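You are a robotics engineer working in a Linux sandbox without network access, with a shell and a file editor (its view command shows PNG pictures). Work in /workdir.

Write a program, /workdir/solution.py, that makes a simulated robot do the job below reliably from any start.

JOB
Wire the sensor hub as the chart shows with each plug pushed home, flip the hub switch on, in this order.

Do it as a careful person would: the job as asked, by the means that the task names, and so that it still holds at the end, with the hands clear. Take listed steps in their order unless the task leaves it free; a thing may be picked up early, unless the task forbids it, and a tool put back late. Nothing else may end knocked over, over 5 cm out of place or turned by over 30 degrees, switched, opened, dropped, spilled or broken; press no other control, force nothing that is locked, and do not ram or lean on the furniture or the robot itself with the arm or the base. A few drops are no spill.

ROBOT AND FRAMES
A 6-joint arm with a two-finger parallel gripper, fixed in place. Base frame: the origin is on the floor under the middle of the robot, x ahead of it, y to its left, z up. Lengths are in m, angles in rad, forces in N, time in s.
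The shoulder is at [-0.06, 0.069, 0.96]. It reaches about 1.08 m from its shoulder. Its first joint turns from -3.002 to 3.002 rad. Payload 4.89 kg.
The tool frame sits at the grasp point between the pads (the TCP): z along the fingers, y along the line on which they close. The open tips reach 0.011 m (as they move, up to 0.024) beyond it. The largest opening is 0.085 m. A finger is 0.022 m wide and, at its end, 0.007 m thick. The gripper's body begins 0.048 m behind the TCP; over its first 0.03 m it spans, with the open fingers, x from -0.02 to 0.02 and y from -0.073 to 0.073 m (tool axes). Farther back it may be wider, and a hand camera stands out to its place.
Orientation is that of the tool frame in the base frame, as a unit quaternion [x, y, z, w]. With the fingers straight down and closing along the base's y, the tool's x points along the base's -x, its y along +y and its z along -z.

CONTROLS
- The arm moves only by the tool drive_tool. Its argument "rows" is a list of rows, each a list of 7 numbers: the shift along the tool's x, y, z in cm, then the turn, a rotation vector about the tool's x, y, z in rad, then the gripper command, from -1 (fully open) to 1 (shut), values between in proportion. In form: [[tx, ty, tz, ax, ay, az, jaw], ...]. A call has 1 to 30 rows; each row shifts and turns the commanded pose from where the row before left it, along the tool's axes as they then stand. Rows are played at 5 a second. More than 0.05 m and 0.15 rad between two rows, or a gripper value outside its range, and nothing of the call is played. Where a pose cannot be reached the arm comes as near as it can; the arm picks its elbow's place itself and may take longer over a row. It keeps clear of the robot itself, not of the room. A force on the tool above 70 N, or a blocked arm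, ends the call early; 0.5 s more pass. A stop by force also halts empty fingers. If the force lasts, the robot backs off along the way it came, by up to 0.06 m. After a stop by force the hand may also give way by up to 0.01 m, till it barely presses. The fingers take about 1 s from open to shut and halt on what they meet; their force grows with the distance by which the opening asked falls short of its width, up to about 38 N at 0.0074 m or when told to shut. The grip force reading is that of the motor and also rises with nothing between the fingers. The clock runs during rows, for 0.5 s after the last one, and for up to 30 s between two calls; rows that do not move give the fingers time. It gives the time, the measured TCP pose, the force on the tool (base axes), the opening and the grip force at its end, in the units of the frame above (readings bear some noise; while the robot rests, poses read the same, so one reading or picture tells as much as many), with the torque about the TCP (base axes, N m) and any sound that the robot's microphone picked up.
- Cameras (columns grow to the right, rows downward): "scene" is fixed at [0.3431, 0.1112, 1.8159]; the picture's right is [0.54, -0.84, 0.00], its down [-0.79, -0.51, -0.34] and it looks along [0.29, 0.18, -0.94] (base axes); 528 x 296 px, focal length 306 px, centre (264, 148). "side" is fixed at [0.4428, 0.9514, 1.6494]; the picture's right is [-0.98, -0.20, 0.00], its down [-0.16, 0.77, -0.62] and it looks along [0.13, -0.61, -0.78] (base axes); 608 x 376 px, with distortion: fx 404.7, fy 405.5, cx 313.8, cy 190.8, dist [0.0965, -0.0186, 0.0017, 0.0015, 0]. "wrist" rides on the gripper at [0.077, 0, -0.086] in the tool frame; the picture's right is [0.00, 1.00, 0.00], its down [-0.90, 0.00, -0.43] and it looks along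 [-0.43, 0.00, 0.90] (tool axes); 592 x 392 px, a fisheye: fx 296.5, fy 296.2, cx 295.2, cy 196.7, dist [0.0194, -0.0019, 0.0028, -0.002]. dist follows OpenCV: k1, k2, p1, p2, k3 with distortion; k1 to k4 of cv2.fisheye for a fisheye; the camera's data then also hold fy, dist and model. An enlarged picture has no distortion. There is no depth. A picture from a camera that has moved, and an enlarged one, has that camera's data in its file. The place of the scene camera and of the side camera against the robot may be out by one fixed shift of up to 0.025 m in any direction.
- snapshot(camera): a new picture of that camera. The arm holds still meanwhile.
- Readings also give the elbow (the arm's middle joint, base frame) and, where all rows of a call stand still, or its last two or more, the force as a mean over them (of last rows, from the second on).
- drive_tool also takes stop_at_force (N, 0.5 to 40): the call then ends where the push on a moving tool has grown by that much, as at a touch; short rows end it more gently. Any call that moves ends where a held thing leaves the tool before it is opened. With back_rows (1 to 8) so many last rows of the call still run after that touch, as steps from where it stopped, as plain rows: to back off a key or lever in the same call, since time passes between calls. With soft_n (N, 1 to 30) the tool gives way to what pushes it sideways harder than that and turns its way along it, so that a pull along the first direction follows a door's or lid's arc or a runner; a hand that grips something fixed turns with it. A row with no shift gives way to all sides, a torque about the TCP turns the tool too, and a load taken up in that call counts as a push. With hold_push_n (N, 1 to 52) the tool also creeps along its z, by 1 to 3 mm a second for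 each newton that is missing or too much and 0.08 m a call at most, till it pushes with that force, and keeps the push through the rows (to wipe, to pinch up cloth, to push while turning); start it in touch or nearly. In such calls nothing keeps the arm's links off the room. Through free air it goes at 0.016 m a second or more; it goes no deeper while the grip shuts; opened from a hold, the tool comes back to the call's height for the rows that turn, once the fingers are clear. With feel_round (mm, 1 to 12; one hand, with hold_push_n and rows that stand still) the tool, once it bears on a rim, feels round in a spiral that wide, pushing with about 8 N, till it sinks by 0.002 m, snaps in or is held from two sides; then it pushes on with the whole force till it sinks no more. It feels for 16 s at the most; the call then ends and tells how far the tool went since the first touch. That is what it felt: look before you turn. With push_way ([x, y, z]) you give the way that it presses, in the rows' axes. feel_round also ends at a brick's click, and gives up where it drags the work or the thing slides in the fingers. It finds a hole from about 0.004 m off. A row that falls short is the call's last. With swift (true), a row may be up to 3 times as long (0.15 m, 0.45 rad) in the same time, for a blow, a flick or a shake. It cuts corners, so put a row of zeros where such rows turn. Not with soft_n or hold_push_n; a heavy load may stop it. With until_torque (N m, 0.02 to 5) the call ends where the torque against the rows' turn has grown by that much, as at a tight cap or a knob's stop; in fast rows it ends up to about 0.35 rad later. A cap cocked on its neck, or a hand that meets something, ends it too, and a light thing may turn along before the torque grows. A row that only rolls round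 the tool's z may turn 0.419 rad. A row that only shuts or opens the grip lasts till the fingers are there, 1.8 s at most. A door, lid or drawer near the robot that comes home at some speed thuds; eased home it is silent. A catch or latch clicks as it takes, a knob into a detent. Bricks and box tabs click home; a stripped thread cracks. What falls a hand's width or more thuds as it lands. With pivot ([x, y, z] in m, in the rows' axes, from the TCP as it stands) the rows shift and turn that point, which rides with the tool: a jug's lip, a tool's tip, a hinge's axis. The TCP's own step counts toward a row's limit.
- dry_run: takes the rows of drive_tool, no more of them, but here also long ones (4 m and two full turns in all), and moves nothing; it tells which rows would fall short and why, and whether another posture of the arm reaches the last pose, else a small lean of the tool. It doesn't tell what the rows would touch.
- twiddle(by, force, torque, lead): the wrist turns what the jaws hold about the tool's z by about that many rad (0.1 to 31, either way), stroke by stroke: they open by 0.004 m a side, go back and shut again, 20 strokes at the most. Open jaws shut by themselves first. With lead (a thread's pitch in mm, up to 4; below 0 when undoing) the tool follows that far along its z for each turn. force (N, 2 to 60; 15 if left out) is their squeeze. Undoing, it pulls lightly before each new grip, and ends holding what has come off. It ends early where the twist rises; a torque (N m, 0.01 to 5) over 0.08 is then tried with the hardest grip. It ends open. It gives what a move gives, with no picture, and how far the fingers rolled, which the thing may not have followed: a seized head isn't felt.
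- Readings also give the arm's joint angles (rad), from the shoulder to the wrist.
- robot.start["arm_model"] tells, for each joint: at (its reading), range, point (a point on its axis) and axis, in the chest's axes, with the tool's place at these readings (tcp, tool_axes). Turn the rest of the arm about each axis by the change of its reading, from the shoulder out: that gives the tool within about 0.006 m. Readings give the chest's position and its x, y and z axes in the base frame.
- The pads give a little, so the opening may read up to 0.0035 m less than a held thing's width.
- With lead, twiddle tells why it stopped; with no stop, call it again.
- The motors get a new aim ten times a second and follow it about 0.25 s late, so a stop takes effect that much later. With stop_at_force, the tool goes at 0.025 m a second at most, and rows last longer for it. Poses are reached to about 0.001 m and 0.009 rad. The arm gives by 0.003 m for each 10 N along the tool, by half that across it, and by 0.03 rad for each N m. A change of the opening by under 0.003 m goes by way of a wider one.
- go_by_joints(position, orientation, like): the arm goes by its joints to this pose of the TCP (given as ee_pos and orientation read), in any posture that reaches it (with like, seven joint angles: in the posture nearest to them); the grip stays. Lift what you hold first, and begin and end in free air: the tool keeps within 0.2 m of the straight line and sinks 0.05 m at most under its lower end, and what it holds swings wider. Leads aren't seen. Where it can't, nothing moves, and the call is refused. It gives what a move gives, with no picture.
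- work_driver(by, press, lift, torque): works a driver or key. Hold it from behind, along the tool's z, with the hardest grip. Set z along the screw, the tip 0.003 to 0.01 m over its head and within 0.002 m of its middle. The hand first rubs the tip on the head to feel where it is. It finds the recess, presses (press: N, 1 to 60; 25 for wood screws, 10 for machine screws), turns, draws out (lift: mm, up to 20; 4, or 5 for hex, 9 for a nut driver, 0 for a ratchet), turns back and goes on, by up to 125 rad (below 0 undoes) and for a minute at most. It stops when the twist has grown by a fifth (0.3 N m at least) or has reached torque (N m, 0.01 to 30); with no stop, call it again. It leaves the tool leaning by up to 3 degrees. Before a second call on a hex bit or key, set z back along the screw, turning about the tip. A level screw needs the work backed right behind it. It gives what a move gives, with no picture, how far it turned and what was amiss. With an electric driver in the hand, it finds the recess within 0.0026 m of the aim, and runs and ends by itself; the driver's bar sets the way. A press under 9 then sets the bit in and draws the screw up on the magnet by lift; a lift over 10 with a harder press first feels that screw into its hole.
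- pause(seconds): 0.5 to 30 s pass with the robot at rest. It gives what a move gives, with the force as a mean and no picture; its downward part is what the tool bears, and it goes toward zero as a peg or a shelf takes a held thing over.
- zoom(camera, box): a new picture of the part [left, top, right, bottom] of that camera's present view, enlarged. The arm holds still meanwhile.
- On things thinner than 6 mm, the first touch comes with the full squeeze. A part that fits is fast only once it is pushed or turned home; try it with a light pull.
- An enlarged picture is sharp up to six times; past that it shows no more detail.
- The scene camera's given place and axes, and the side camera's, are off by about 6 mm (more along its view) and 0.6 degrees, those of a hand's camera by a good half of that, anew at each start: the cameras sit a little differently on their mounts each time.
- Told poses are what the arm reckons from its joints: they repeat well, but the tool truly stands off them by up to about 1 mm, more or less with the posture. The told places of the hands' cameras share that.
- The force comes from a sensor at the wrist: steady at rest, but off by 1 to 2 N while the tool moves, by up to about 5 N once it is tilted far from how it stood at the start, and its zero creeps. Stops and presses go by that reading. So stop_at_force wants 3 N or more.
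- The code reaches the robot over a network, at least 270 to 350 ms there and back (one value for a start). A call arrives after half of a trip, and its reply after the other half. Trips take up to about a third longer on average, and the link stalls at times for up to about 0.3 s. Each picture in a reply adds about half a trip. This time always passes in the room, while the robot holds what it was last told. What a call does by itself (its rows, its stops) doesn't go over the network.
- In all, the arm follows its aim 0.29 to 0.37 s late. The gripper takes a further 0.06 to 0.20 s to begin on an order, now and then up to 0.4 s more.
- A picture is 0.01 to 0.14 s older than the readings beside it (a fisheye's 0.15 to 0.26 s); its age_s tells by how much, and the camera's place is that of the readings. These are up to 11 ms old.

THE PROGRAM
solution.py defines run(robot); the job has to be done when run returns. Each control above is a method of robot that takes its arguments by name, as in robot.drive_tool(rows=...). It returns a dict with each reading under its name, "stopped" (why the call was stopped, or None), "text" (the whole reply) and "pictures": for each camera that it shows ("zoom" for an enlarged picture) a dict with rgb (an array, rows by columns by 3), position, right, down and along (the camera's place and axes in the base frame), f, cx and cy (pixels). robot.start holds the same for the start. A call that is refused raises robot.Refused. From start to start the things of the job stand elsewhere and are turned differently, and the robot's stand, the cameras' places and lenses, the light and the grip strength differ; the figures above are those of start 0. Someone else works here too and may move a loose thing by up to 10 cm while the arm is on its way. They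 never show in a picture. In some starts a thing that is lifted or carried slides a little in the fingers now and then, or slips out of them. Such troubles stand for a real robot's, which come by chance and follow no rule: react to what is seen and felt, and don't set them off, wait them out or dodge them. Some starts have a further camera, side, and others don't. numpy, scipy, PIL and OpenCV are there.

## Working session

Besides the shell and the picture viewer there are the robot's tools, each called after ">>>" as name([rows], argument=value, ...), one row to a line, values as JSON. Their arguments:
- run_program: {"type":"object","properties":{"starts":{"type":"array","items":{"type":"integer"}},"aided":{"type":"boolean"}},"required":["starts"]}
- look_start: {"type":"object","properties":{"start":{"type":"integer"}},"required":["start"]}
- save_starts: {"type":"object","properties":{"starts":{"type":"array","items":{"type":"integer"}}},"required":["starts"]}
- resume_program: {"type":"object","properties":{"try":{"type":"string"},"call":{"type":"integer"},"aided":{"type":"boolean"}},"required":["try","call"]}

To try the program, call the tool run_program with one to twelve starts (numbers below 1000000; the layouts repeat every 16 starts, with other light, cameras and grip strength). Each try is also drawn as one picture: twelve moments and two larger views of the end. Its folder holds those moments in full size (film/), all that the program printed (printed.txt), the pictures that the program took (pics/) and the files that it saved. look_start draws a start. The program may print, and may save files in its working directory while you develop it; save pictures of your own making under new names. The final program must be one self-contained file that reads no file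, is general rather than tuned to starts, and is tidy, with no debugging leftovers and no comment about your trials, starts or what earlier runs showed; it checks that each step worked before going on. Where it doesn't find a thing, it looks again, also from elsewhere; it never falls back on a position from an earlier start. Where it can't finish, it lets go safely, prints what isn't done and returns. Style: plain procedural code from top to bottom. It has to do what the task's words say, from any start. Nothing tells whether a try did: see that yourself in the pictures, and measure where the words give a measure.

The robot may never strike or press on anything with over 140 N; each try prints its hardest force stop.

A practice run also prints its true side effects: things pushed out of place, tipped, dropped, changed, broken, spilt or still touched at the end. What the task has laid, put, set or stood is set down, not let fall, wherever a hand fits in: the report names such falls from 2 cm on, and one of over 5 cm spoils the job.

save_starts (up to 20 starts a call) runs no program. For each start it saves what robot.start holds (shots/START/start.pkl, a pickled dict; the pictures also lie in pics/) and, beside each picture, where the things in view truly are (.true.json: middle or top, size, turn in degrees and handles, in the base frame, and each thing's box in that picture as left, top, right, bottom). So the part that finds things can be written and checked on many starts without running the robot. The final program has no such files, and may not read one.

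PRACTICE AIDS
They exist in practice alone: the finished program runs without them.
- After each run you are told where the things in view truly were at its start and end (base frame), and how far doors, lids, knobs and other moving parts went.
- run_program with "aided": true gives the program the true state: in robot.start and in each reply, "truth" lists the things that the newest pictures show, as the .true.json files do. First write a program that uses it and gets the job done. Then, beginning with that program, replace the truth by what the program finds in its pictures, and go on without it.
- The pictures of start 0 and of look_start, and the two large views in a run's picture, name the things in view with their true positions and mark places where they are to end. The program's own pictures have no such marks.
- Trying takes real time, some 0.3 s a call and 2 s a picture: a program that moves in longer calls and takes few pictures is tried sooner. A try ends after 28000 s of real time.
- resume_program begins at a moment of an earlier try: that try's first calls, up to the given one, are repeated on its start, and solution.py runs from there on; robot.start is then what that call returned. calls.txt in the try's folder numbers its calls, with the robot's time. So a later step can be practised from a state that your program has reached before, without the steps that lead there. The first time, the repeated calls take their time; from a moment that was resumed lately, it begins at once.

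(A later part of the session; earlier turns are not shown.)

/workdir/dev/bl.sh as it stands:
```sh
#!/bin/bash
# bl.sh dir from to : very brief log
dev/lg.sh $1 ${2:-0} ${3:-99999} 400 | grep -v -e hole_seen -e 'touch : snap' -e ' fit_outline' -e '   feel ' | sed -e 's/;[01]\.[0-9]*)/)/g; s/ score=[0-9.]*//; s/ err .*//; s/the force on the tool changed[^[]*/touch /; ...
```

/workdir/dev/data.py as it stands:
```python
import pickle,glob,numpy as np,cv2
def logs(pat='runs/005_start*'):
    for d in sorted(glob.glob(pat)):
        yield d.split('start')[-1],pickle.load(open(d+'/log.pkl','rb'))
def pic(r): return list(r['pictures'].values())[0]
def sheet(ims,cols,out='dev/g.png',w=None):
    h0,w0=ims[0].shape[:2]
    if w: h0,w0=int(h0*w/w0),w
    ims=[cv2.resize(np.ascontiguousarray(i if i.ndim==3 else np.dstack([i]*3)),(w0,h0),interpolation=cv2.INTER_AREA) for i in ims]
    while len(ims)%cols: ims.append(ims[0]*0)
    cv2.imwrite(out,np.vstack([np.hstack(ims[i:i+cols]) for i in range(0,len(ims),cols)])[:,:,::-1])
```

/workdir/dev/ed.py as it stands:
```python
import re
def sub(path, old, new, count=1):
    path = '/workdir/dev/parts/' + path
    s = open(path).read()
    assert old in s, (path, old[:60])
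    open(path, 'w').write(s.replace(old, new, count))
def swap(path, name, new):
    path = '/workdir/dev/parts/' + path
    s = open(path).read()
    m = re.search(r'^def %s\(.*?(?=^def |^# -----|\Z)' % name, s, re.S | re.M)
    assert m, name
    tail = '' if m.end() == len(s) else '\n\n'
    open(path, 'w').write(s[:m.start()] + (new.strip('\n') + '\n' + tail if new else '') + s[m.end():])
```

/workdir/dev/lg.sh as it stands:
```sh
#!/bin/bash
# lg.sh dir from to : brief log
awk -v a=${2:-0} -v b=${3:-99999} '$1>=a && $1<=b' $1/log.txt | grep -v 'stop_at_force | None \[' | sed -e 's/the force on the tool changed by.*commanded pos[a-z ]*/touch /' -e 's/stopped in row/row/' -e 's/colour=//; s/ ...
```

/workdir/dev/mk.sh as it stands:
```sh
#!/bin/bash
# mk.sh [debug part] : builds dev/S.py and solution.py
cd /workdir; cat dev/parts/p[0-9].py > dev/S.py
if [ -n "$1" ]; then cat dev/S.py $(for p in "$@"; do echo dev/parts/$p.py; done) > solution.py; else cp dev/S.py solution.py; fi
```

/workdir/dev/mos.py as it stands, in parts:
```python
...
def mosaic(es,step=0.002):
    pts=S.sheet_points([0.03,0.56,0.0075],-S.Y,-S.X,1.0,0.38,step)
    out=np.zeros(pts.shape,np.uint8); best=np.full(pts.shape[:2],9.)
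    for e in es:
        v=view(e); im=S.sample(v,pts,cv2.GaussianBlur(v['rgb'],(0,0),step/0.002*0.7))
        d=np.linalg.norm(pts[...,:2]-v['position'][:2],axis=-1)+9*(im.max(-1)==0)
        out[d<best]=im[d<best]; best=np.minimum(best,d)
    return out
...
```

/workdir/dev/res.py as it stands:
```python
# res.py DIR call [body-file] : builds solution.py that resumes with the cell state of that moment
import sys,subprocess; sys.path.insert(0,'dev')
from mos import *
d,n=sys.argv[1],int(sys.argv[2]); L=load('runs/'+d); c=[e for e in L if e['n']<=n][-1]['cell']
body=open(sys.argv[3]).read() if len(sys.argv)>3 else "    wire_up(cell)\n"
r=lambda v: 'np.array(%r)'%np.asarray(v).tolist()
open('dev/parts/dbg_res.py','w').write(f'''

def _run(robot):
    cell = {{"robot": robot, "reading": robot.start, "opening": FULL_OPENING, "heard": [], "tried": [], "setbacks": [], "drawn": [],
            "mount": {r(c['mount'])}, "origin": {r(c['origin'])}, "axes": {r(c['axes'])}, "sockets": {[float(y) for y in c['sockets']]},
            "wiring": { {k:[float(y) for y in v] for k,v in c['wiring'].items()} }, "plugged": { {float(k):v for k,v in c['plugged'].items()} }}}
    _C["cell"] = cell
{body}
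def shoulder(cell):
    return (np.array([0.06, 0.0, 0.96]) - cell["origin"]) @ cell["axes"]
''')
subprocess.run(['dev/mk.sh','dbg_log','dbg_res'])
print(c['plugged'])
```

>>> resume_program(try="011_start76", call=159, aided=true)

```text
start 76: the program ran to its end; ended at 561 s after 70 calls; force stops 0; side effects: none; picture: runs/013_start76/film.png
truly, at the start (base frame, m): green lead middle [0.779, 0.064, 0.743]; green plug middle [0.773, 0.201, 0.747], turned 83.0 degrees; green plug middle [0.813, 0.197, 0.747], turned 86.0 degrees; yellow lead middle [0.699, -0.04, 0.743]; yellow plug middle [0.67, 0.095, 0.747], turned 87.0 degrees; yellow plug middle [0.71, 0.098, 0.747], turned 95.0 degrees; blue lead middle [0.681, 0.666, 0.743]; blue plug middle [0.636, 0.536, 0.747], turned 80.0 degrees; blue plug middle [0.675, 0.529, 0.747], turned 87.0 degrees; red lead middle [0.767, 0.432, 0.743]; red plug middle [0.741, 0.297, 0.747], turned 94.0 degrees; red plug middle [0.781, 0.295, 0.747], turned 86.0 degrees; white lead middle [0.683, 0.298, 0.743]; white plug middle [0.619, 0.42, 0.747], turned 108.0 degrees; white plug middle [0.657, 0.433, 0.747], turned 111.0 degrees; hub switch middle [0.89, 0.235, 0.823], turned to 0.0 degrees (shut 0.0, open 90.0)
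truly, at the end (base frame, m): green lead middle [0.713, 0.402, 0.761]; green plug middle [0.825, 0.55, 0.78], turned -117.0 degrees; green plug middle [0.825, 0.26, 0.78], turned -136.0 degrees; yellow lead middle [0.678, -0.126, 0.748]; yellow plug middle [0.72, 0.023, 0.75], turned -113.0 degrees; yellow plug middle [0.705, -0.028, 0.747], turned -140.0 degrees; blue lead middle [0.681, 0.666, 0.743]; blue plug middle [0.636, 0.536, 0.747], turned 80.0 degrees; blue plug middle [0.675, 0.529, 0.747], turned 87.0 degrees; red lead middle [0.695, 0.136, 0.761]; red plug middle [0.825, 0.05, 0.78], turned 41.0 degrees; red plug middle [0.825, 0.22, 0.78], turned -43.0 degrees; white lead middle [0.663, -0.105, 0.743]; white plug middle [0.679, 0.03, 0.747], turned 72.0 degrees; white plug middle [0.696, 0.027, 0.747], turned 91.0 degrees; hub switch middle [0.89, 0.235, 0.823], turned to 0.0 degrees (shut 0.0, open 90.0)
truly, parts that move: hub switch turns from 0 (shut) to 90 (open) degrees: 0 at the start, 0 to 0 on the way, 0 at the end
plugged 4 setbacks ['red', 'yellow'] t 559.9
```

```bash
cd /workdir; dev/bl.sh runs/013_start76 0 9999 0 | cut -c1-160; python3 dev/mos.py 013_start76:0:50; dev/mk.sh dbg_log
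```

```text
 412 c10 seated_track red 47 [-49 38]
 422 c14 take True {yaw=30 point=[-125 38 2] opening=0.024 cost=7 - way=0} tilt 0 w 2.4
 436 c19 lay_out [-228 0 66]
 453 c26 next_plug red [-131 87] -0.017 110
 460 c30 close_look {red [-130 87 10] yaw=63 pitch=-8}
 471 c34 take True {yaw=63 point=[-130 87 10] opening=0.024 cost=0.204 R l15 way=1} tilt 6 w 15.3
 494 c42 plug_in red True
 508 c49 next_plug yellow [-188 -229] 0.233 0
 517 c53 close_look {yellow [-187 -228 10] yaw=85 pitch=2}
 528 c57 take True {yaw=-95 point=[-189 -248 9] opening=0.024 cost=6 - l15 way=-1} tilt 13 w 15.6
 535 c59 row 5: touch [-124 -224 40] F -2 0 2 w 15.3
 542 c63 lay_out [-124 -224 80]
```

View /workdir/dev/g.png

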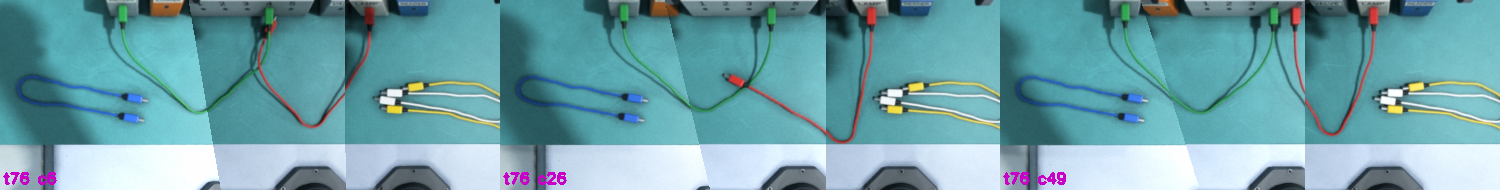

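>>> run_program(starts=[82,83,84,85,86,87,89,90,92,93,94,95], aided=true)

```text
start 82: the program ran to its end; ended at 1126 s after 447 calls; force stops 1, the hardest at 70 N; side effects: none; picture: runs/014_start82/film.png
truly, at the start (base frame, m): green lead middle [0.702, 0.077, 0.743]; green plug middle [0.653, 0.202, 0.747], turned 111.0 degrees; green plug middle [0.69, 0.216, 0.747], turned 107.0 degrees; yellow lead middle [0.474, -0.014, 0.738]; yellow plug middle [0.526, 0.113, 0.747], turned -65.0 degrees; yellow plug middle [0.56, 0.093, 0.747], turned -38.0 degrees; blue lead middle [0.539, 0.679, 0.743]; blue plug middle [0.528, 0.542, 0.747], turned 94.0 degrees; blue plug middle [0.568, 0.544, 0.747], turned 101.0 degrees; red lead middle [0.658, 0.44, 0.743]; red plug middle [0.625, 0.308, 0.747], turned 78.0 degrees; red plug middle [0.665, 0.301, 0.747], turned 78.0 degrees; white lead middle [0.61, 0.348, 0.744]; white plug middle [0.617, 0.477, 0.747], turned 103.0 degrees; white plug middle [0.656, 0.48, 0.747], turned 89.0 degrees; hub switch middle [0.79, 0.235, 0.823], turned to 0.0 degrees (shut 0.0, open 90.0)
truly, at the end (base frame, m): green lead middle [0.625, 0.382, 0.758]; green plug middle [0.725, 0.549, 0.78], turned -145.0 degrees; green plug middle [0.724, 0.259, 0.78], turned 53.0 degrees; yellow lead middle [0.594, 0.436, 0.755]; yellow plug middle [0.725, 0.47, 0.779], turned 1.0 degrees; yellow plug middle [0.725, 0.38, 0.78], turned -5.0 degrees; blue lead middle [0.6, 0.24, 0.759]; blue plug middle [0.725, 0.13, 0.78], turned -57.0 degrees; blue plug middle [0.725, 0.34, 0.78], turned 57.0 degrees; red lead middle [0.606, 0.157, 0.754]; red plug middle [0.725, 0.05, 0.78], turned 124.0 degrees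; red plug middle [0.725, 0.22, 0.78], turned -88.0 degrees; white lead middle [0.663, 0.141, 0.772]; white plug middle [0.725, -0.03, 0.78], turned 144.0 degrees; white plug middle [0.725, 0.3, 0.78], turned 90.0 degrees; hub switch middle [0.79, 0.235, 0.823], turned to 90.0 degrees (shut 0.0, open 90.0)
truly, parts that move: hub switch turns from 0 (shut) to 90 (open) degrees: 0 at the start, 0 to 90 on the way, 90 at the end
The hub is wired as the chart shows and switched on.
plugged 10 setbacks ['green', 'green', 'red', 'red', 'white'] t 1125.4

start 83: the program ran to its end; ended at 1766 s after 690 calls; force stops 0; side effects: none; picture: runs/014_start83/film.png
truly, at the start (base frame, m): green lead middle [0.838, -0.085, 0.743]; green plug middle [0.802, 0.048, 0.747], turned 96.0 degrees; green plug middle [0.841, 0.053, 0.747], turned 99.0 degrees; yellow lead middle [0.767, -0.161, 0.743]; yellow plug middle [0.709, -0.034, 0.747], turned 100.0 degrees; yellow plug middle [0.747, -0.025, 0.747], turned 112.0 degrees; blue lead middle [0.678, 0.551, 0.743]; blue plug middle [0.708, 0.416, 0.747], turned 116.0 degrees; blue plug middle [0.743, 0.43, 0.747], turned 124.0 degrees; red lead middle [0.737, 0.445, 0.745]; red plug middle [0.792, 0.316, 0.747], turned 103.0 degrees; red plug middle [0.823, 0.341, 0.747], turned 88.0 degrees; white lead middle [0.752, 0.104, 0.743]; white plug middle [0.755, 0.242, 0.747], turned 79.0 degrees; white plug middle [0.794, 0.235, 0.747], turned 82.0 degrees; hub switch middle [0.94, 0.135, 0.823], turned to 0.0 degrees (shut 0.0, open 90.0)
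truly, at the end (base frame, m): green lead middle [0.764, 0.305, 0.759]; green plug middle [0.875, 0.45, 0.78], turned -178.0 degrees; green plug middle [0.875, 0.16, 0.78], turned -116.0 degrees; yellow lead middle [0.754, 0.361, 0.77]; yellow plug middle [0.875, 0.37, 0.78], turned -178.0 degrees; yellow plug middle [0.875, 0.28, 0.78], turned 48.0 degrees; blue lead middle [0.783, 0.081, 0.768]; blue plug middle [0.875, 0.029, 0.78], turned 53.0 degrees; blue plug middle [0.875, 0.24, 0.78], turned -15.0 degrees; red lead middle [0.751, 0.042, 0.759]; red plug middle [0.875, -0.05, 0.78], turned 21.0 degrees; red plug middle [0.875, 0.12, 0.78], turned 17.0 degrees; white lead middle [0.775, 0.038, 0.768]; white plug middle [0.875, 0.2, 0.78], turned 126.0 degrees; white plug middle [0.875, -0.13, 0.78], turned 82.0 degrees; hub switch middle [0.94, 0.134, 0.823], turned to 90.0 degrees (shut 0.0, open 90.0)
truly, parts that move: hub switch turns from 0 (shut) to 90 (open) degrees: 0 at the start, 0 to 90 on the way, 90 at the end
The hub is wired as the chart shows and switched on.
plugged 10 setbacks ['white', 'white', 'white', 'white', 'white', 'white', 'white', 'white', 'white', 'white', 'white', 'yellow', 'white', 'white', 'yellow', 'white', 'white', 'yellow'] t 1766.2

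start 84: the program ran to its end; ended at 1541 s after 609 calls; force stops 0; side effects: none; picture: runs/014_start84/film.png
truly, at the start (base frame, m): green lead middle [0.714, 0.093, 0.743]; green plug middle [0.721, 0.23, 0.747], turned 78.0 degrees; green plug middle [0.76, 0.223, 0.747], turned 80.0 degrees; yellow lead middle [0.551, -0.096, 0.743]; yellow plug middle [0.588, 0.037, 0.747], turned 9.0 degrees; yellow plug middle [0.625, 0.021, 0.747], turned 7.0 degrees; blue lead middle [0.625, 0.568, 0.743]; blue plug middle [0.617, 0.43, 0.747], turned 96.0 degrees; blue plug middle [0.657, 0.434, 0.747], turned 103.0 degrees; red lead middle [0.774, 0.498, 0.743]; red plug middle [0.733, 0.377, 0.747], turned 59.0 degrees; red plug middle [0.768, 0.358, 0.747], turned 87.0 degrees; white lead middle [0.567, 0.216, 0.743]; white plug middle [0.572, 0.354, 0.747], turned 79.0 degrees; white plug middle [0.611, 0.347, 0.747], turned 81.0 degrees; hub switch middle [0.84, 0.185, 0.823], turned to 0.0 degrees (shut 0.0, open 90.0)
truly, at the end (base frame, m): green lead middle [0.664, 0.355, 0.76]; green plug middle [0.775, 0.5, 0.78], turned 50.0 degrees; green plug middle [0.775, 0.21, 0.78], turned 167.0 degrees; yellow lead middle [0.641, 0.377, 0.76]; yellow plug middle [0.775, 0.42, 0.78], turned -176.0 degrees; yellow plug middle [0.775, 0.33, 0.78], turned -142.0 degrees; blue lead middle [0.671, 0.212, 0.774]; blue plug middle [0.775, 0.29, 0.781], turned -90.0 degrees; blue plug middle [0.775, 0.08, 0.78], turned -11.0 degrees; red lead middle [0.649, 0.071, 0.757]; red plug middle [0.775, 0.0, 0.78], turned -139.0 degrees; red plug middle [0.775, 0.17, 0.78], turned 4.0 degrees; white lead middle [0.673, 0.087, 0.766]; white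 plug middle [0.775, 0.25, 0.78], turned -145.0 degrees; white plug middle [0.775, -0.079, 0.78], turned 17.0 degrees; hub switch middle [0.84, 0.185, 0.823], turned to 90.0 degrees (shut 0.0, open 90.0)
truly, parts that move: hub switch turns from 0 (shut) to 90 (open) degrees: 0 at the start, 0 to 90 on the way, 90 at the end
The hub is wired as the chart shows and switched on.
plugged 10 setbacks ['white', 'white', 'white', 'white', 'white', 'red', 'blue', 'blue', 'blue', 'blue', 'white', 'yellow', 'yellow', 'yellow'] t 1541.2

start 85: the program ran to its end; ended at 934 s after 363 calls; force stops 0; side effects: none; picture: runs/014_start85/film.png
truly, at the start (base frame, m): green lead middle [0.622, 0.128, 0.743]; green plug middle [0.649, 0.263, 0.747], turned 69.0 degrees; green plug middle [0.687, 0.25, 0.747], turned 73.0 degrees; yellow lead middle [0.484, 0.048, 0.741]; yellow plug middle [0.531, 0.178, 0.747], turned -47.0 degrees; yellow plug middle [0.567, 0.159, 0.748], turned 60.0 degrees; blue lead middle [0.547, 0.694, 0.743]; blue plug middle [0.538, 0.556, 0.747], turned 95.0 degrees; blue plug middle [0.578, 0.56, 0.747], turned 103.0 degrees; red lead middle [0.697, 0.52, 0.743]; red plug middle [0.635, 0.402, 0.747], turned 63.0 degrees; red plug middle [0.67, 0.383, 0.747], turned 62.0 degrees; white lead middle [0.581, 0.274, 0.743]; white plug middle [0.545, 0.407, 0.747], turned 95.0 degrees; white plug middle [0.585, 0.412, 0.747], turned 99.0 degrees; hub switch middle [0.79, 0.285, 0.823], turned to 0.0 degrees (shut 0.0, open 90.0)
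truly, at the end (base frame, m): green lead middle [0.613, 0.454, 0.76]; green plug middle [0.725, 0.599, 0.78], turned -80.0 degrees; green plug middle [0.725, 0.31, 0.78], turned 65.0 degrees; yellow lead middle [0.642, 0.467, 0.822]; yellow plug middle [0.724, 0.519, 0.78], turned 106.0 degrees; yellow plug middle [0.725, 0.43, 0.78], turned 60.0 degrees; blue lead middle [0.601, 0.296, 0.768]; blue plug middle [0.725, 0.18, 0.78], turned 100.0 degrees; blue plug middle [0.725, 0.39, 0.78], turned 85.0 degrees; red lead middle [0.595, 0.185, 0.762]; red plug middle [0.725, 0.1, 0.78], turned 10.0 degrees; red plug middle [0.725, 0.27, 0.78], turned -42.0 degrees; white lead middle [0.624, 0.183, 0.764]; white plug middle [0.725, 0.35, 0.78], turned -90.0 degrees; white plug middle [0.725, 0.021, 0.78], turned 107.0 degrees; hub switch middle [0.79, 0.285, 0.823], turned to 90.0 degrees (shut 0.0, open 90.0)
truly, parts that move: hub switch turns from 0 (shut) to 90 (open) degrees: 0 at the start, 0 to 90 on the way, 90 at the end
The hub is wired as the chart shows and switched on.
plugged 10 setbacks ['red', 'yellow'] t 934.4

start 86: the program ran to its end; ended at 1059 s after 404 calls; force stops 0; side effects: none; picture: runs/014_start86/film.png
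truly, at the start (base frame, m): green lead middle [0.738, 0.132, 0.744]; green plug middle [0.742, 0.272, 0.748], turned -108.0 degrees; green plug middle [0.78, 0.26, 0.747], turned 70.0 degrees; yellow lead middle [0.681, -0.031, 0.743]; yellow plug middle [0.637, 0.1, 0.747], turned 93.0 degrees; yellow plug middle [0.676, 0.107, 0.747], turned 102.0 degrees; blue lead middle [0.638, 0.652, 0.743]; blue plug middle [0.67, 0.519, 0.747], turned 113.0 degrees; blue plug middle [0.707, 0.534, 0.747], turned 120.0 degrees; red lead middle [0.764, 0.531, 0.743]; red plug middle [0.724, 0.399, 0.747], turned 88.0 degrees; red plug middle [0.763, 0.393, 0.747], turned 80.0 degrees; white lead middle [0.691, 0.284, 0.743]; white plug middle [0.623, 0.404, 0.747], turned 110.0 degrees; white plug middle [0.661, 0.419, 0.747], turned 115.0 degrees; hub switch middle [0.89, 0.235, 0.823], turned to 0.0 degrees (shut 0.0, open 90.0)
truly, at the end (base frame, m): green lead middle [0.714, 0.401, 0.76]; green plug middle [0.825, 0.55, 0.78], turned -4.0 degrees; green plug middle [0.825, 0.26, 0.78], turned 11.0 degrees; yellow lead middle [0.691, 0.419, 0.759]; yellow plug middle [0.825, 0.47, 0.78], turned -170.0 degrees; yellow plug middle [0.825, 0.38, 0.78], turned -26.0 degrees; blue lead middle [0.7, 0.235, 0.762]; blue plug middle [0.825, 0.13, 0.78], turned 2.0 degrees; blue plug middle [0.825, 0.34, 0.781], turned -3.0 degrees; red lead middle [0.696, 0.141, 0.761]; red plug middle [0.825, 0.05, 0.78], turned -4.0 degrees; red plug middle [0.825, 0.22, 0.78], turned 104.0 degrees; white lead middle [0.724, 0.133, 0.764]; white plug middle [0.825, 0.3, 0.78], turned -90.0 degrees; white plug middle [0.825, -0.03, 0.78], turned 144.0 degrees; hub switch middle [0.89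, 0.235, 0.823], turned to 90.0 degrees (shut 0.0, open 90.0)
truly, parts that move: hub switch turns from 0 (shut) to 90 (open) degrees: 0 at the start, 0 to 90 on the way, 90 at the end
The hub is wired as the chart shows and switched on.
plugged 10 setbacks ['red', 'yellow', 'yellow', 'yellow'] t 1059.1

start 87: the program ran to its end; ended at 990 s after 382 calls; force stops 0; side effects: none; picture: runs/014_start87/film.png
truly, at the start (base frame, m): green lead middle [0.718, 0.003, 0.743]; green plug middle [0.675, 0.134, 0.747], turned 99.0 degrees; green plug middle [0.715, 0.141, 0.747], turned 101.0 degrees; yellow lead middle [0.657, -0.211, 0.743]; yellow plug middle [0.605, -0.083, 0.747], turned 96.0 degrees; yellow plug middle [0.644, -0.074, 0.747], turned 105.0 degrees; blue lead middle [0.677, 0.552, 0.743]; blue plug middle [0.602, 0.436, 0.747], turned 66.0 degrees; blue plug middle [0.639, 0.419, 0.747], turned 78.0 degrees; red lead middle [0.691, 0.375, 0.743]; red plug middle [0.7, 0.235, 0.747], turned 114.0 degrees; red plug middle [0.737, 0.251, 0.747], turned 118.0 degrees; white lead middle [0.565, 0.139, 0.743]; white plug middle [0.607, 0.27, 0.747], turned 44.0 degrees; white plug middle [0.643, 0.252, 0.747], turned 52.0 degrees; hub switch middle [0.84, 0.135, 0.823], turned to 0.0 degrees (shut 0.0, open 90.0)
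truly, at the end (base frame, m): green lead middle [0.664, 0.304, 0.759]; green plug middle [0.775, 0.449, 0.78], turned 93.0 degrees; green plug middle [0.775, 0.16, 0.78], turned 153.0 degrees; yellow lead middle [0.641, 0.319, 0.759]; yellow plug middle [0.775, 0.37, 0.78], turned -170.0 degrees; yellow plug middle [0.775, 0.28, 0.78], turned 101.0 degrees; blue lead middle [0.667, 0.127, 0.774]; blue plug middle [0.775, 0.03, 0.78], turned 36.0 degrees; blue plug middle [0.775, 0.24, 0.78], turned 90.0 degrees; red lead middle [0.647, 0.047, 0.76]; red plug middle [0.775, -0.05, 0.78], turned 17.0 degrees; red plug middle [0.775, 0.12, 0.78], turned -45.0 degrees; white lead middle [0.675, 0.036, 0.761]; white plug middle [0.775, 0.2, 0.78], turned -178.0 degrees; white plug middle [0.775, -0.13, 0.78], turned 120.0 degrees; hub switch middle [0.84, 0.135, 0.823], turned to 90.0 degrees (shut 0.0, open 90.0)
truly, parts that move: hub switch turns from 0 (shut) to 90 (open) degrees: 0 at the start, 0 to 90 on the way, 90 at the end
The hub is wired as the chart shows and switched on.
plugged 10 setbacks ['yellow', 'yellow', 'yellow'] t 990.1

start 89: the program ran to its end; ended at 1298 s after 521 calls; force stops 0; side effects: none; picture: runs/014_start89/film.png
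truly, at the start (base frame, m): green lead middle [0.676, 0.112, 0.744]; green plug middle [0.676, 0.25, 0.748], turned -94.0 degrees; green plug middle [0.711, 0.245, 0.747], turned 46.0 degrees; yellow lead middle [0.563, -0.076, 0.743]; yellow plug middle [0.588, 0.06, 0.747], turned 60.0 degrees; yellow plug middle [0.626, 0.047, 0.747], turned 62.0 degrees; blue lead middle [0.68, 0.639, 0.743]; blue plug middle [0.667, 0.502, 0.747], turned 93.0 degrees; blue plug middle [0.706, 0.504, 0.747], turned 102.0 degrees; red lead middle [0.688, 0.505, 0.744]; red plug middle [0.683, 0.369, 0.747], turned 100.0 degrees; red plug middle [0.723, 0.372, 0.747], turned 94.0 degrees; white lead middle [0.642, 0.204, 0.743]; white plug middle [0.579, 0.323, 0.747], turned 41.0 degrees; white plug middle [0.615, 0.341, 0.747], turned 120.0 degrees; hub switch middle [0.84, 0.235, 0.823], turned to 0.0 degrees (shut 0.0, open 90.0)
truly, at the end (base frame, m): green lead middle [0.664, 0.405, 0.76]; green plug middle [0.775, 0.55, 0.78], turned 102.0 degrees; green plug middle [0.775, 0.26, 0.78], turned -36.0 degrees; yellow lead middle [0.641, 0.429, 0.76]; yellow plug middle [0.775, 0.47, 0.78], turned -173.0 degrees; yellow plug middle [0.775, 0.38, 0.78], turned 69.0 degrees; blue lead middle [0.651, 0.234, 0.758]; blue plug middle [0.775, 0.13, 0.78], turned 77.0 degrees; blue plug middle [0.775, 0.34, 0.78], turned -57.0 degrees; red lead middle [0.645, 0.143, 0.76]; red plug middle [0.775, 0.05, 0.78], turned 14.0 degrees; red plug middle [0.775, 0.22, 0.78], turned -19.0 degrees; white lead middle [0.675, 0.132, 0.763]; white plug middle [0.775, 0.3, 0.78], turned -90.0 degrees; white plug middle [0.775, -0.03, 0.78], turned 66.0 degrees; hub switch middle [0.84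, 0.235, 0.823], turned to 90.0 degrees (shut 0.0, open 90.0)
truly, parts that move: hub switch turns from 0 (shut) to 90 (open) degrees: 0 at the start, 0 to 90 on the way, 90 at the end
The hub is wired as the chart shows and switched on.
plugged 10 setbacks ['red', 'blue', 'yellow', 'yellow', 'yellow', 'yellow', 'yellow', 'yellow', 'yellow', 'yellow'] t 1298.0

start 90: the program ran to its end; ended at 1067 s after 425 calls; force stops 0; side effects: none; picture: runs/014_start90/film.png
truly, at the start (base frame, m): green lead middle [0.705, 0.018, 0.743]; green plug middle [0.648, 0.133, 0.747], turned 136.0 degrees; green plug middle [0.681, 0.156, 0.747], turned 117.0 degrees; yellow lead middle [0.568, -0.184, 0.743]; yellow plug middle [0.536, -0.05, 0.747], turned 88.0 degrees; yellow plug middle [0.576, -0.046, 0.747], turned 97.0 degrees; blue lead middle [0.562, 0.552, 0.743]; blue plug middle [0.554, 0.414, 0.747], turned -37.0 degrees; blue plug middle [0.594, 0.418, 0.748], turned -85.0 degrees; red lead middle [0.618, 0.373, 0.743]; red plug middle [0.659, 0.241, 0.747], turned 131.0 degrees; red plug middle [0.695, 0.258, 0.747], turned 115.0 degrees; white lead middle [0.542, 0.091, 0.743]; white plug middle [0.55, 0.229, 0.747], turned 77.0 degrees; white plug middle [0.589, 0.221, 0.747], turned 80.0 degrees; hub switch middle [0.79, 0.135, 0.823], turned to 0.0 degrees (shut 0.0, open 90.0)
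truly, at the end (base frame, m): green lead middle [0.617, 0.294, 0.763]; green plug middle [0.725, 0.45, 0.78], turned 53.0 degrees; green plug middle [0.724, 0.16, 0.78], turned 70.0 degrees; yellow lead middle [0.591, 0.321, 0.759]; yellow plug middle [0.725, 0.37, 0.78], turned 1.0 degrees; yellow plug middle [0.725, 0.28, 0.78], turned 56.0 degrees; blue lead middle [0.646, 0.152, 0.779]; blue plug middle [0.725, 0.24, 0.78], turned -90.0 degrees; blue plug middle [0.725, 0.031, 0.78], turned -92.0 degrees; red lead middle [0.616, 0.08, 0.765]; red plug middle [0.725, -0.05, 0.78], turned 154.0 degrees; red plug middle [0.725, 0.121, 0.78], turned -91.0 degrees; white lead middle [0.626, 0.044, 0.764]; white plug middle [0.725, 0.2, 0.78], turned -18.0 degrees; white plug middle [0.725, -0.13, 0.78], turned 41.0 degrees; hub switch middle [0.79, 0.135, 0.823], turned to 90.0 degrees (shut 0.0, open 90.0)
truly, parts that move: hub switch turns from 0 (shut) to 90 (open) degrees: 0 at the start, 0 to 90 on the way, 90 at the end
The hub is wired as the chart shows and switched on.
plugged 10 setbacks ['red', 'yellow', 'yellow', 'blue'] t 1066.6

start 92: the program ran to its end; ended at 1336 s after 545 calls; force stops 0; side effects: none; picture: runs/014_start92/film.png
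truly, at the start (base frame, m): green lead middle [0.779, 0.064, 0.743]; green plug middle [0.773, 0.202, 0.747], turned 83.0 degrees; green plug middle [0.813, 0.198, 0.747], turned 86.0 degrees; yellow lead middle [0.699, -0.04, 0.743]; yellow plug middle [0.67, 0.095, 0.747], turned 87.0 degrees; yellow plug middle [0.71, 0.098, 0.747], turned 95.0 degrees; blue lead middle [0.681, 0.666, 0.743]; blue plug middle [0.635, 0.536, 0.747], turned 80.0 degrees; blue plug middle [0.675, 0.529, 0.747], turned 87.0 degrees; red lead middle [0.767, 0.432, 0.743]; red plug middle [0.741, 0.297, 0.747], turned 94.0 degrees; red plug middle [0.781, 0.295, 0.747], turned 86.0 degrees; white lead middle [0.683, 0.298, 0.743]; white plug middle [0.619, 0.42, 0.747], turned 108.0 degrees; white plug middle [0.657, 0.433, 0.747], turned 111.0 degrees; hub switch middle [0.89, 0.235, 0.823], turned to 0.0 degrees (shut 0.0, open 90.0)
truly, at the end (base frame, m): green lead middle [0.713, 0.401, 0.759]; green plug middle [0.825, 0.549, 0.78], turned 75.0 degrees; green plug middle [0.825, 0.26, 0.78], turned -68.0 degrees; yellow lead middle [0.691, 0.427, 0.76]; yellow plug middle [0.825, 0.47, 0.78], turned 172.0 degrees; yellow plug middle [0.825, 0.38, 0.78], turned -156.0 degrees; blue lead middle [0.753, 0.242, 0.768]; blue plug middle [0.825, 0.13, 0.78], turned 83.0 degrees; blue plug middle [0.825, 0.34, 0.78], turned 90.0 degrees; red lead middle [0.703, 0.114, 0.759]; red plug middle [0.825, 0.05, 0.78], turned -109.0 degrees; red plug middle [0.825, 0.22, 0.78], turned 123.0 degrees; white lead middle [0.738, 0.134, 0.767]; white plug middle [0.825, -0.03, 0.78], turned -23.0 degrees; white plug middle [0.825, 0.3, 0.78], turned 52.0 degrees; hub switch middle [0.89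, 0.235, 0.823], turned to 90.0 degrees (shut 0.0, open 90.0)
truly, parts that move: hub switch turns from 0 (shut) to 90 (open) degrees: 0 at the start, 0 to 90 on the way, 90 at the end
The hub is wired as the chart shows and switched on.
plugged 10 setbacks ['red', 'red', 'red', 'yellow', 'yellow', 'yellow', 'yellow', 'yellow', 'white', 'white'] t 1335.4

start 93: the program ran to its end; ended at 1755 s after 762 calls; force stops 0; side effects: none; picture: runs/014_start93/film.png
truly, at the start (base frame, m): green lead middle [0.644, 0.076, 0.743]; green plug middle [0.661, 0.213, 0.747], turned 73.0 degrees; green plug middle [0.7, 0.202, 0.747], turned 71.0 degrees; yellow lead middle [0.627, -0.117, 0.743]; yellow plug middle [0.552, -0.001, 0.747], turned 107.0 degrees; yellow plug middle [0.586, 0.015, 0.747], turned 120.0 degrees; blue lead middle [0.612, 0.581, 0.743]; blue plug middle [0.577, 0.448, 0.747], turned 84.0 degrees; blue plug middle [0.617, 0.444, 0.747], turned 91.0 degrees; red lead middle [0.686, 0.435, 0.743]; red plug middle [0.65, 0.302, 0.747], turned 90.0 degrees; red plug middle [0.69, 0.297, 0.747], turned 82.0 degrees; white lead middle [0.5, 0.253, 0.742]; white plug middle [0.556, 0.379, 0.747], turned -10.0 degrees; white plug middle [0.59, 0.357, 0.747], turned 1.0 degrees; hub switch middle [0.79, 0.185, 0.823], turned to 0.0 degrees (shut 0.0, open 90.0)
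truly, at the end (base frame, m): green lead middle [0.614, 0.355, 0.76]; green plug middle [0.725, 0.5, 0.78], turned 73.0 degrees; green plug middle [0.725, 0.21, 0.78], turned 82.0 degrees; yellow lead middle [0.571, -0.491, 0.713]; yellow plug middle [0.589, -0.372, 0.747], turned 176.0 degrees; yellow plug middle [0.571, -0.358, 0.747], turned -177.0 degrees; blue lead middle [0.601, 0.185, 0.759]; blue plug middle [0.725, 0.08, 0.78], turned -117.0 degrees; blue plug middle [0.725, 0.29, 0.78], turned -61.0 degrees; red lead middle [0.599, 0.09, 0.755]; red plug middle [0.724, 0.0, 0.779], turned -161.0 degrees; red plug middle [0.725, 0.17, 0.78], turned -9.0 degrees; white lead middle [0.622, 0.086, 0.766]; white plug middle [0.724, 0.249, 0.78], turned -136.0 degrees; white plug middle [0.725, -0.08, 0.78], turned -16.0 degrees; hub switch middle [0.79, 0.185, 0.823], turned to 0.0 degrees (shut 0.0, open 90.0)
truly, parts that move: hub switch turns from 0 (shut) to 90 (open) degrees: 0 at the start, 0 to 0 on the way, 0 at the end
Not done, as not all leads are plugged in. Leads not plugged in: yellow. The hub is not on.
plugged 8 setbacks ['white', 'white', 'white', 'red', 'white', 'white', 'white', 'white', 'white', 'white', 'white', 'white', 'yellow', 'yellow', 'yellow', 'yellow', 'yellow', 'yellow', 'yellow', 'yellow', 'yellow', 'yellow', 'yellow', 'yellow', 'yellow', 'yellow', 'yellow', 'yellow', 'yellow', 'yellow', 'yellow', 'yellow', 'yellow', 'yellow', 'yellow', 'yellow', 'yellow', 'yellow', 'yellow', 'yellow', 'yellow', 'yellow', 'yellow', 'yellow', 'yellow', 'yellow', 'yellow'] t 1755.2

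start 94: the program ran to its end; ended at 1060 s after 386 calls; force stops 0; side effects: none; picture: runs/014_start94/film.png
truly, at the start (base frame, m): green lead middle [0.641, 0.006, 0.743]; green plug middle [0.617, 0.141, 0.747], turned 91.0 degrees; green plug middle [0.657, 0.142, 0.747], turned 93.0 degrees; yellow lead middle [0.443, -0.155, 0.742]; yellow plug middle [0.489, -0.025, 0.747], turned -30.0 degrees; yellow plug middle [0.524, -0.043, 0.747], turned -3.0 degrees; blue lead middle [0.449, 0.563, 0.743]; blue plug middle [0.492, 0.432, 0.747], turned -176.0 degrees; blue plug middle [0.528, 0.45, 0.747], turned 167.0 degrees; red lead middle [0.66, 0.424, 0.743]; red plug middle [0.612, 0.299, 0.747], turned 73.0 degrees; red plug middle [0.649, 0.285, 0.747], turned 69.0 degrees; white lead middle [0.494, 0.171, 0.743]; white plug middle [0.479, 0.308, 0.747], turned 87.0 degrees; white plug middle [0.519, 0.306, 0.747], turned 90.0 degrees; hub switch middle [0.74, 0.135, 0.823], turned to 0.0 degrees (shut 0.0, open 90.0)
truly, at the end (base frame, m): green lead middle [0.563, 0.302, 0.758]; green plug middle [0.675, 0.45, 0.78], turned -64.0 degrees; green plug middle [0.675, 0.16, 0.78], turned -55.0 degrees; yellow lead middle [0.55, 0.356, 0.762]; yellow plug middle [0.675, 0.37, 0.78], turned 95.0 degrees; yellow plug middle [0.675, 0.28, 0.78], turned -90.0 degrees; blue lead middle [0.55, 0.134, 0.761]; blue plug middle [0.675, 0.03, 0.78], turned 125.0 degrees; blue plug middle [0.675, 0.24, 0.78], turned -13.0 degrees; red lead middle [0.546, 0.03, 0.759]; red plug middle [0.675, -0.05, 0.78], turned 111.0 degrees; red plug middle [0.675, 0.12, 0.78], turned 35.0 degrees; white lead middle [0.574, 0.038, 0.761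]; white plug middle [0.675, 0.2, 0.78], turned 12.0 degrees; white plug middle [0.675, -0.129, 0.78], turned -139.0 degrees; hub switch middle [0.74, 0.135, 0.823], turned to 90.0 degrees (shut 0.0, open 90.0)
truly, parts that move: hub switch turns from 0 (shut) to 90 (open) degrees: 0 at the start, 0 to 90 on the way, 90 at the end
The hub is wired as the chart shows and switched on.
plugged 10 setbacks ['white', 'red', 'yellow'] t 1059.8

start 95: the program ran to its end; ended at 2270 s after 909 calls; force stops 0; side effects: none; picture: runs/014_start95/film.png
truly, at the start (base frame, m): green lead middle [0.742, 0.013, 0.743]; green plug middle [0.752, 0.152, 0.747], turned 66.0 degrees; green plug middle [0.785, 0.13, 0.747], turned 41.0 degrees; yellow lead middle [0.699, -0.082, 0.743]; yellow plug middle [0.635, 0.04, 0.747], turned 102.0 degrees; yellow plug middle [0.672, 0.053, 0.747], turned 111.0 degrees; blue lead middle [0.652, 0.57, 0.743]; blue plug middle [0.671, 0.434, 0.747], turned 107.0 degrees; blue plug middle [0.709, 0.445, 0.747], turned 114.0 degrees; red lead middle [0.741, 0.481, 0.743]; red plug middle [0.73, 0.341, 0.747], turned 101.0 degrees; red plug middle [0.769, 0.351, 0.747], turned 105.0 degrees; white lead middle [0.686, 0.185, 0.743]; white plug middle [0.647, 0.317, 0.747], turned 97.0 degrees; white plug middle [0.687, 0.322, 0.747], turned 100.0 degrees; hub switch middle [0.89, 0.185, 0.823], turned to 0.0 degrees (shut 0.0, open 90.0)
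truly, at the end (base frame, m): green lead middle [0.716, 0.35, 0.758]; green plug middle [0.825, 0.5, 0.78], turned -88.0 degrees; green plug middle [0.825, 0.21, 0.78], turned -86.0 degrees; yellow lead middle [0.722, 0.337, 0.778]; yellow plug middle [0.825, 0.33, 0.78], turned -90.0 degrees; yellow plug middle [0.825, 0.42, 0.78], turned 139.0 degrees; blue lead middle [0.702, 0.191, 0.758]; blue plug middle [0.825, 0.081, 0.78], turned -134.0 degrees; blue plug middle [0.825, 0.29, 0.78], turned -156.0 degrees; red lead middle [0.699, 0.105, 0.761]; red plug middle [0.825, 0.0, 0.78], turned -149.0 degrees; red plug middle [0.825, 0.17, 0.78], turned 100.0 degrees; white lead middle [0.735, 0.081, 0.773]; white plug middle [0.825, 0.25, 0.78], turned -163.0 degrees; white plug middle [0.824, -0.079, 0.78], turned 93.0 degrees; hub switch middle [0.89, 0.184, 0.823], turned to 90.0 degrees (shut 0.0, open 90.0)
truly, parts that move: hub switch turns from 0 (shut) to 90 (open) degrees: 0 at the start, 0 to 90 on the way, 90 at the end
The hub is wired as the chart shows and switched on.
plugged 10 setbacks ['red', 'red', 'yellow', 'yellow', 'yellow', 'yellow', 'yellow', 'yellow', 'yellow', 'yellow', 'yellow', 'yellow', 'yellow', 'yellow', 'yellow', 'yellow', 'yellow', 'yellow', 'yellow', 'yellow', 'yellow', 'yellow', 'yellow', 'yellow', 'yellow', 'yellow', 'yellow', 'yellow', 'yellow', 'yellow'] t 2269.8
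```

```bash
cd /workdir; cp -r dev/parts dev/parts_v3; dev/bl.sh runs/014_start93 0 1200 0 | grep -v -e close_look -e '^ *[0-9]* c[0-9]* row' | cut -c1-120 | sed 's/ opening=0.0/ o/' | head -64; grep -n -B3 -A3 -e ' 70 N' -e 'above 70' runs/014_start82/log.txt | cut -c1-220
```

```text
 2 c2 find_row
 23 c14 measure_sockets [-260 -180 -100 -10 29 69 109 149 239 319]
 27 c16 read_chart
 64 c28 take True {yaw=84 point=[-147 461 2] o24 cost=4 - way=0} tilt 0 w 4.0
 77 c33 draw_back blue 0.080
 110 c46 take True {yaw=-70 point=[-68 -340 2] o24 cost=4 - way=0} tilt 0 w 4.0
 126 c51 draw_back yellow -0.120
 160 c64 take True {yaw=56 point=[-248 10 2] o24 cost=4 - way=0} tilt 0 w 4.0
 177 c69 draw_back white -0.150
 194 c76 next_plug green [-77 33] 0.319 0
 213 c84 take True {yaw=73 point=[-79 30 8] o24 cost=0.040 R l15 way=1} tilt 15 w 15.2
 248 c93 plug_in green True
 262 c100 next_plug green [-26 81] 0.029 -110
 280 c108 take True {yaw=-8 point=[-30 81 7] o24 cost=0.112 R l15 way=1} tilt 15 w 15.2
 301 c116 plug_in green True
 316 c123 next_plug white [-190 51] -0.261 0
 339 c133 take False {yaw=96 point=[-190 49 7] o24 cost=0.112 R l15 way=1} tilt 15 w 27.6
 357 c140 next_plug white [-190 52] -0.261 0
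 380 c150 take False {yaw=96 point=[-190 49 7] o24 cost=2 R l15 way=1} tilt 15 w 27.2
 417 c164 take True {yaw=86 point=[-168 -460 2] o24 cost=4 - way=0} tilt 0 w 4.0
 437 c169 draw_back yellow -0.250
 454 c176 next_plug white [-189 51] -0.261 0
 478 c186 take False {yaw=-83 point=[-188 38 7] o24 cost=4 - l15 way=-1} tilt 15 w 27.2
 511 c199 take True {yaw=-90 point=[-164 -141 2] o24 cost=4 - way=0} tilt 0 w 4.0
 531 c204 draw_back white -0.250
 548 c211 next_plug red [-87 123] -0.181 0
 567 c219 take True {yaw=-95 point=[-87 126 8] o24 cost=0.059 R l15 way=1} tilt 19 w 14.8
 602 c228 plug_in red True
 616 c235 next_plug red [-21 16] -0.011 110
 634 c243 take True {yaw=22 point=[-129 40 2] o24 cost=6 - way=0} tilt 0 w 2.9
 647 c248 lay_out [-219 41 67]
 664 c255 next_plug red [-143 121] -0.011 110
 683 c263 take True {yaw=62 point=[-143 121 11] o24 cost=0.409 R l15 way=1} tilt 10 w 14.8
 710 c272 plug_in red True
 724 c279 next_plug blue [-152 346] -0.101 0
 742 c287 take True {yaw=-88 point=[-152 350 8] o24 cost=0.040 R l15 way=1} tilt 16 w 14.8
 782 c296 plug_in blue True
 796 c303 next_plug blue [-36 132] 0.109 110
 813 c311 take True {yaw=37 point=[-39 131 7] o24 cost=0.098 R l15 way=1} tilt 16 w 14.8
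 834 c319 plug_in blue True
 848 c326 next_plug white [-229 -194] 0.069 0
 866 c334 take True {yaw=89 point=[-228 -253 2] o24 cost=4 - way=0} tilt 0 w 3.2
 881 c339 lay_out [-173 -348 67]
 897 c346 next_plug white [-175 -290] 0.069 0
 922 c356 take False {yaw=-87 point=[-175 -310 8] o24 cost=5 - l15 way=-1} tilt 10 w 27.6
 938 c363 next_plug white [-175 -291] 0.069 0
 960 c372 take True {yaw=86 point=[-174 -347 2] o24 cost=4 - way=0} tilt 0 w 3.6
 973 c377 lay_out [-139 -409 67]
 990 c384 next_plug white [-138 -351] 0.069 0
1012 c393 take True {yaw=-90 point=[-138 -371 8] o24 cost=4 - l15 way=-1} tilt 11 w 15.2
1024 c399 lay_out [-147 -321 85]
1041 c406 next_plug white [-145 -300] 0.069 0
1062 c414 take True {yaw=-95 point=[-144 -286 10] o24 cost=4 - l15 way=-1} tilt 12 w 14.8
1075 c420 lay_out [-136 -237 77]
1092 c427 next_plug white [-142 -250] 0.069 0
1112 c435 take True {yaw=64 point=[-144 -253 8] o24 cost=0.052 R l15 way=1} tilt 18 w 14.8
1149 c444 plug_in white True
1163 c451 next_plug white [-25 -185] -0.261 -110
1173 c457 seated_track white 47 [-48 -179]
1184 c461 take True {yaw=42 point=[-140 18 2] o24 cost=14 - way=0} tilt 0 w 2.9
1191 c465 pull_through False
1199 c469 lay_out [-140 18 67]
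100- 555.8 c216 close_look {colour=red middle=[-74.1 7.7 7.5] yaw=-54.7 pitch=0.000 score=0.788} err [-0.6 -0.4 0.3]
101- 563.2 c218       stop_at_force | None [-79.6 10.9 31.8] F -2 -0 4 w 24.1
102- 570.5 c220 take True {yaw=-54.7 point=[-74.1 7.7 7.5] opening=0.024 cost=3.6 ready=True lean=15.0 way=1} tilt 16 w 15.7
103: 571.8 c221       stop_at_force | stopped in row 1: the force on the tool passed its limit at 70 N (the readings are from af [-78.1 11.7 37.3] F -5 -3 8 w 15.1
104- 574.6 c223       stop_at_force | stopped in row 3: the force on the tool changed by as much as was asked; the commanded pos [-78.0 12.4 37.4] F 0 1 -0 w 15.1
105- 576.0 c224 pull_through False
106- 577.2 c225       stop_at_force | stopped in row 2: the force on the tool changed by as much as was asked; the commanded pos [-78.1 12.4 37.6] F -1 -1 2 w 15.1
```

```bash
cd /workdir; sed -i 's/S.sheet_points(\[0.03,0.56,0.0075\],-S.Y,-S.X,1.0,0.38,step)/S.sheet_points([0.03,0.50,0.0075],-S.Y,-S.X,1.05,0.36,step)/; s/(3,183)/(3,173)/' dev/mos.py; python3 dev/mos.py 014_start93:0:400
```

```text
(no output)
```

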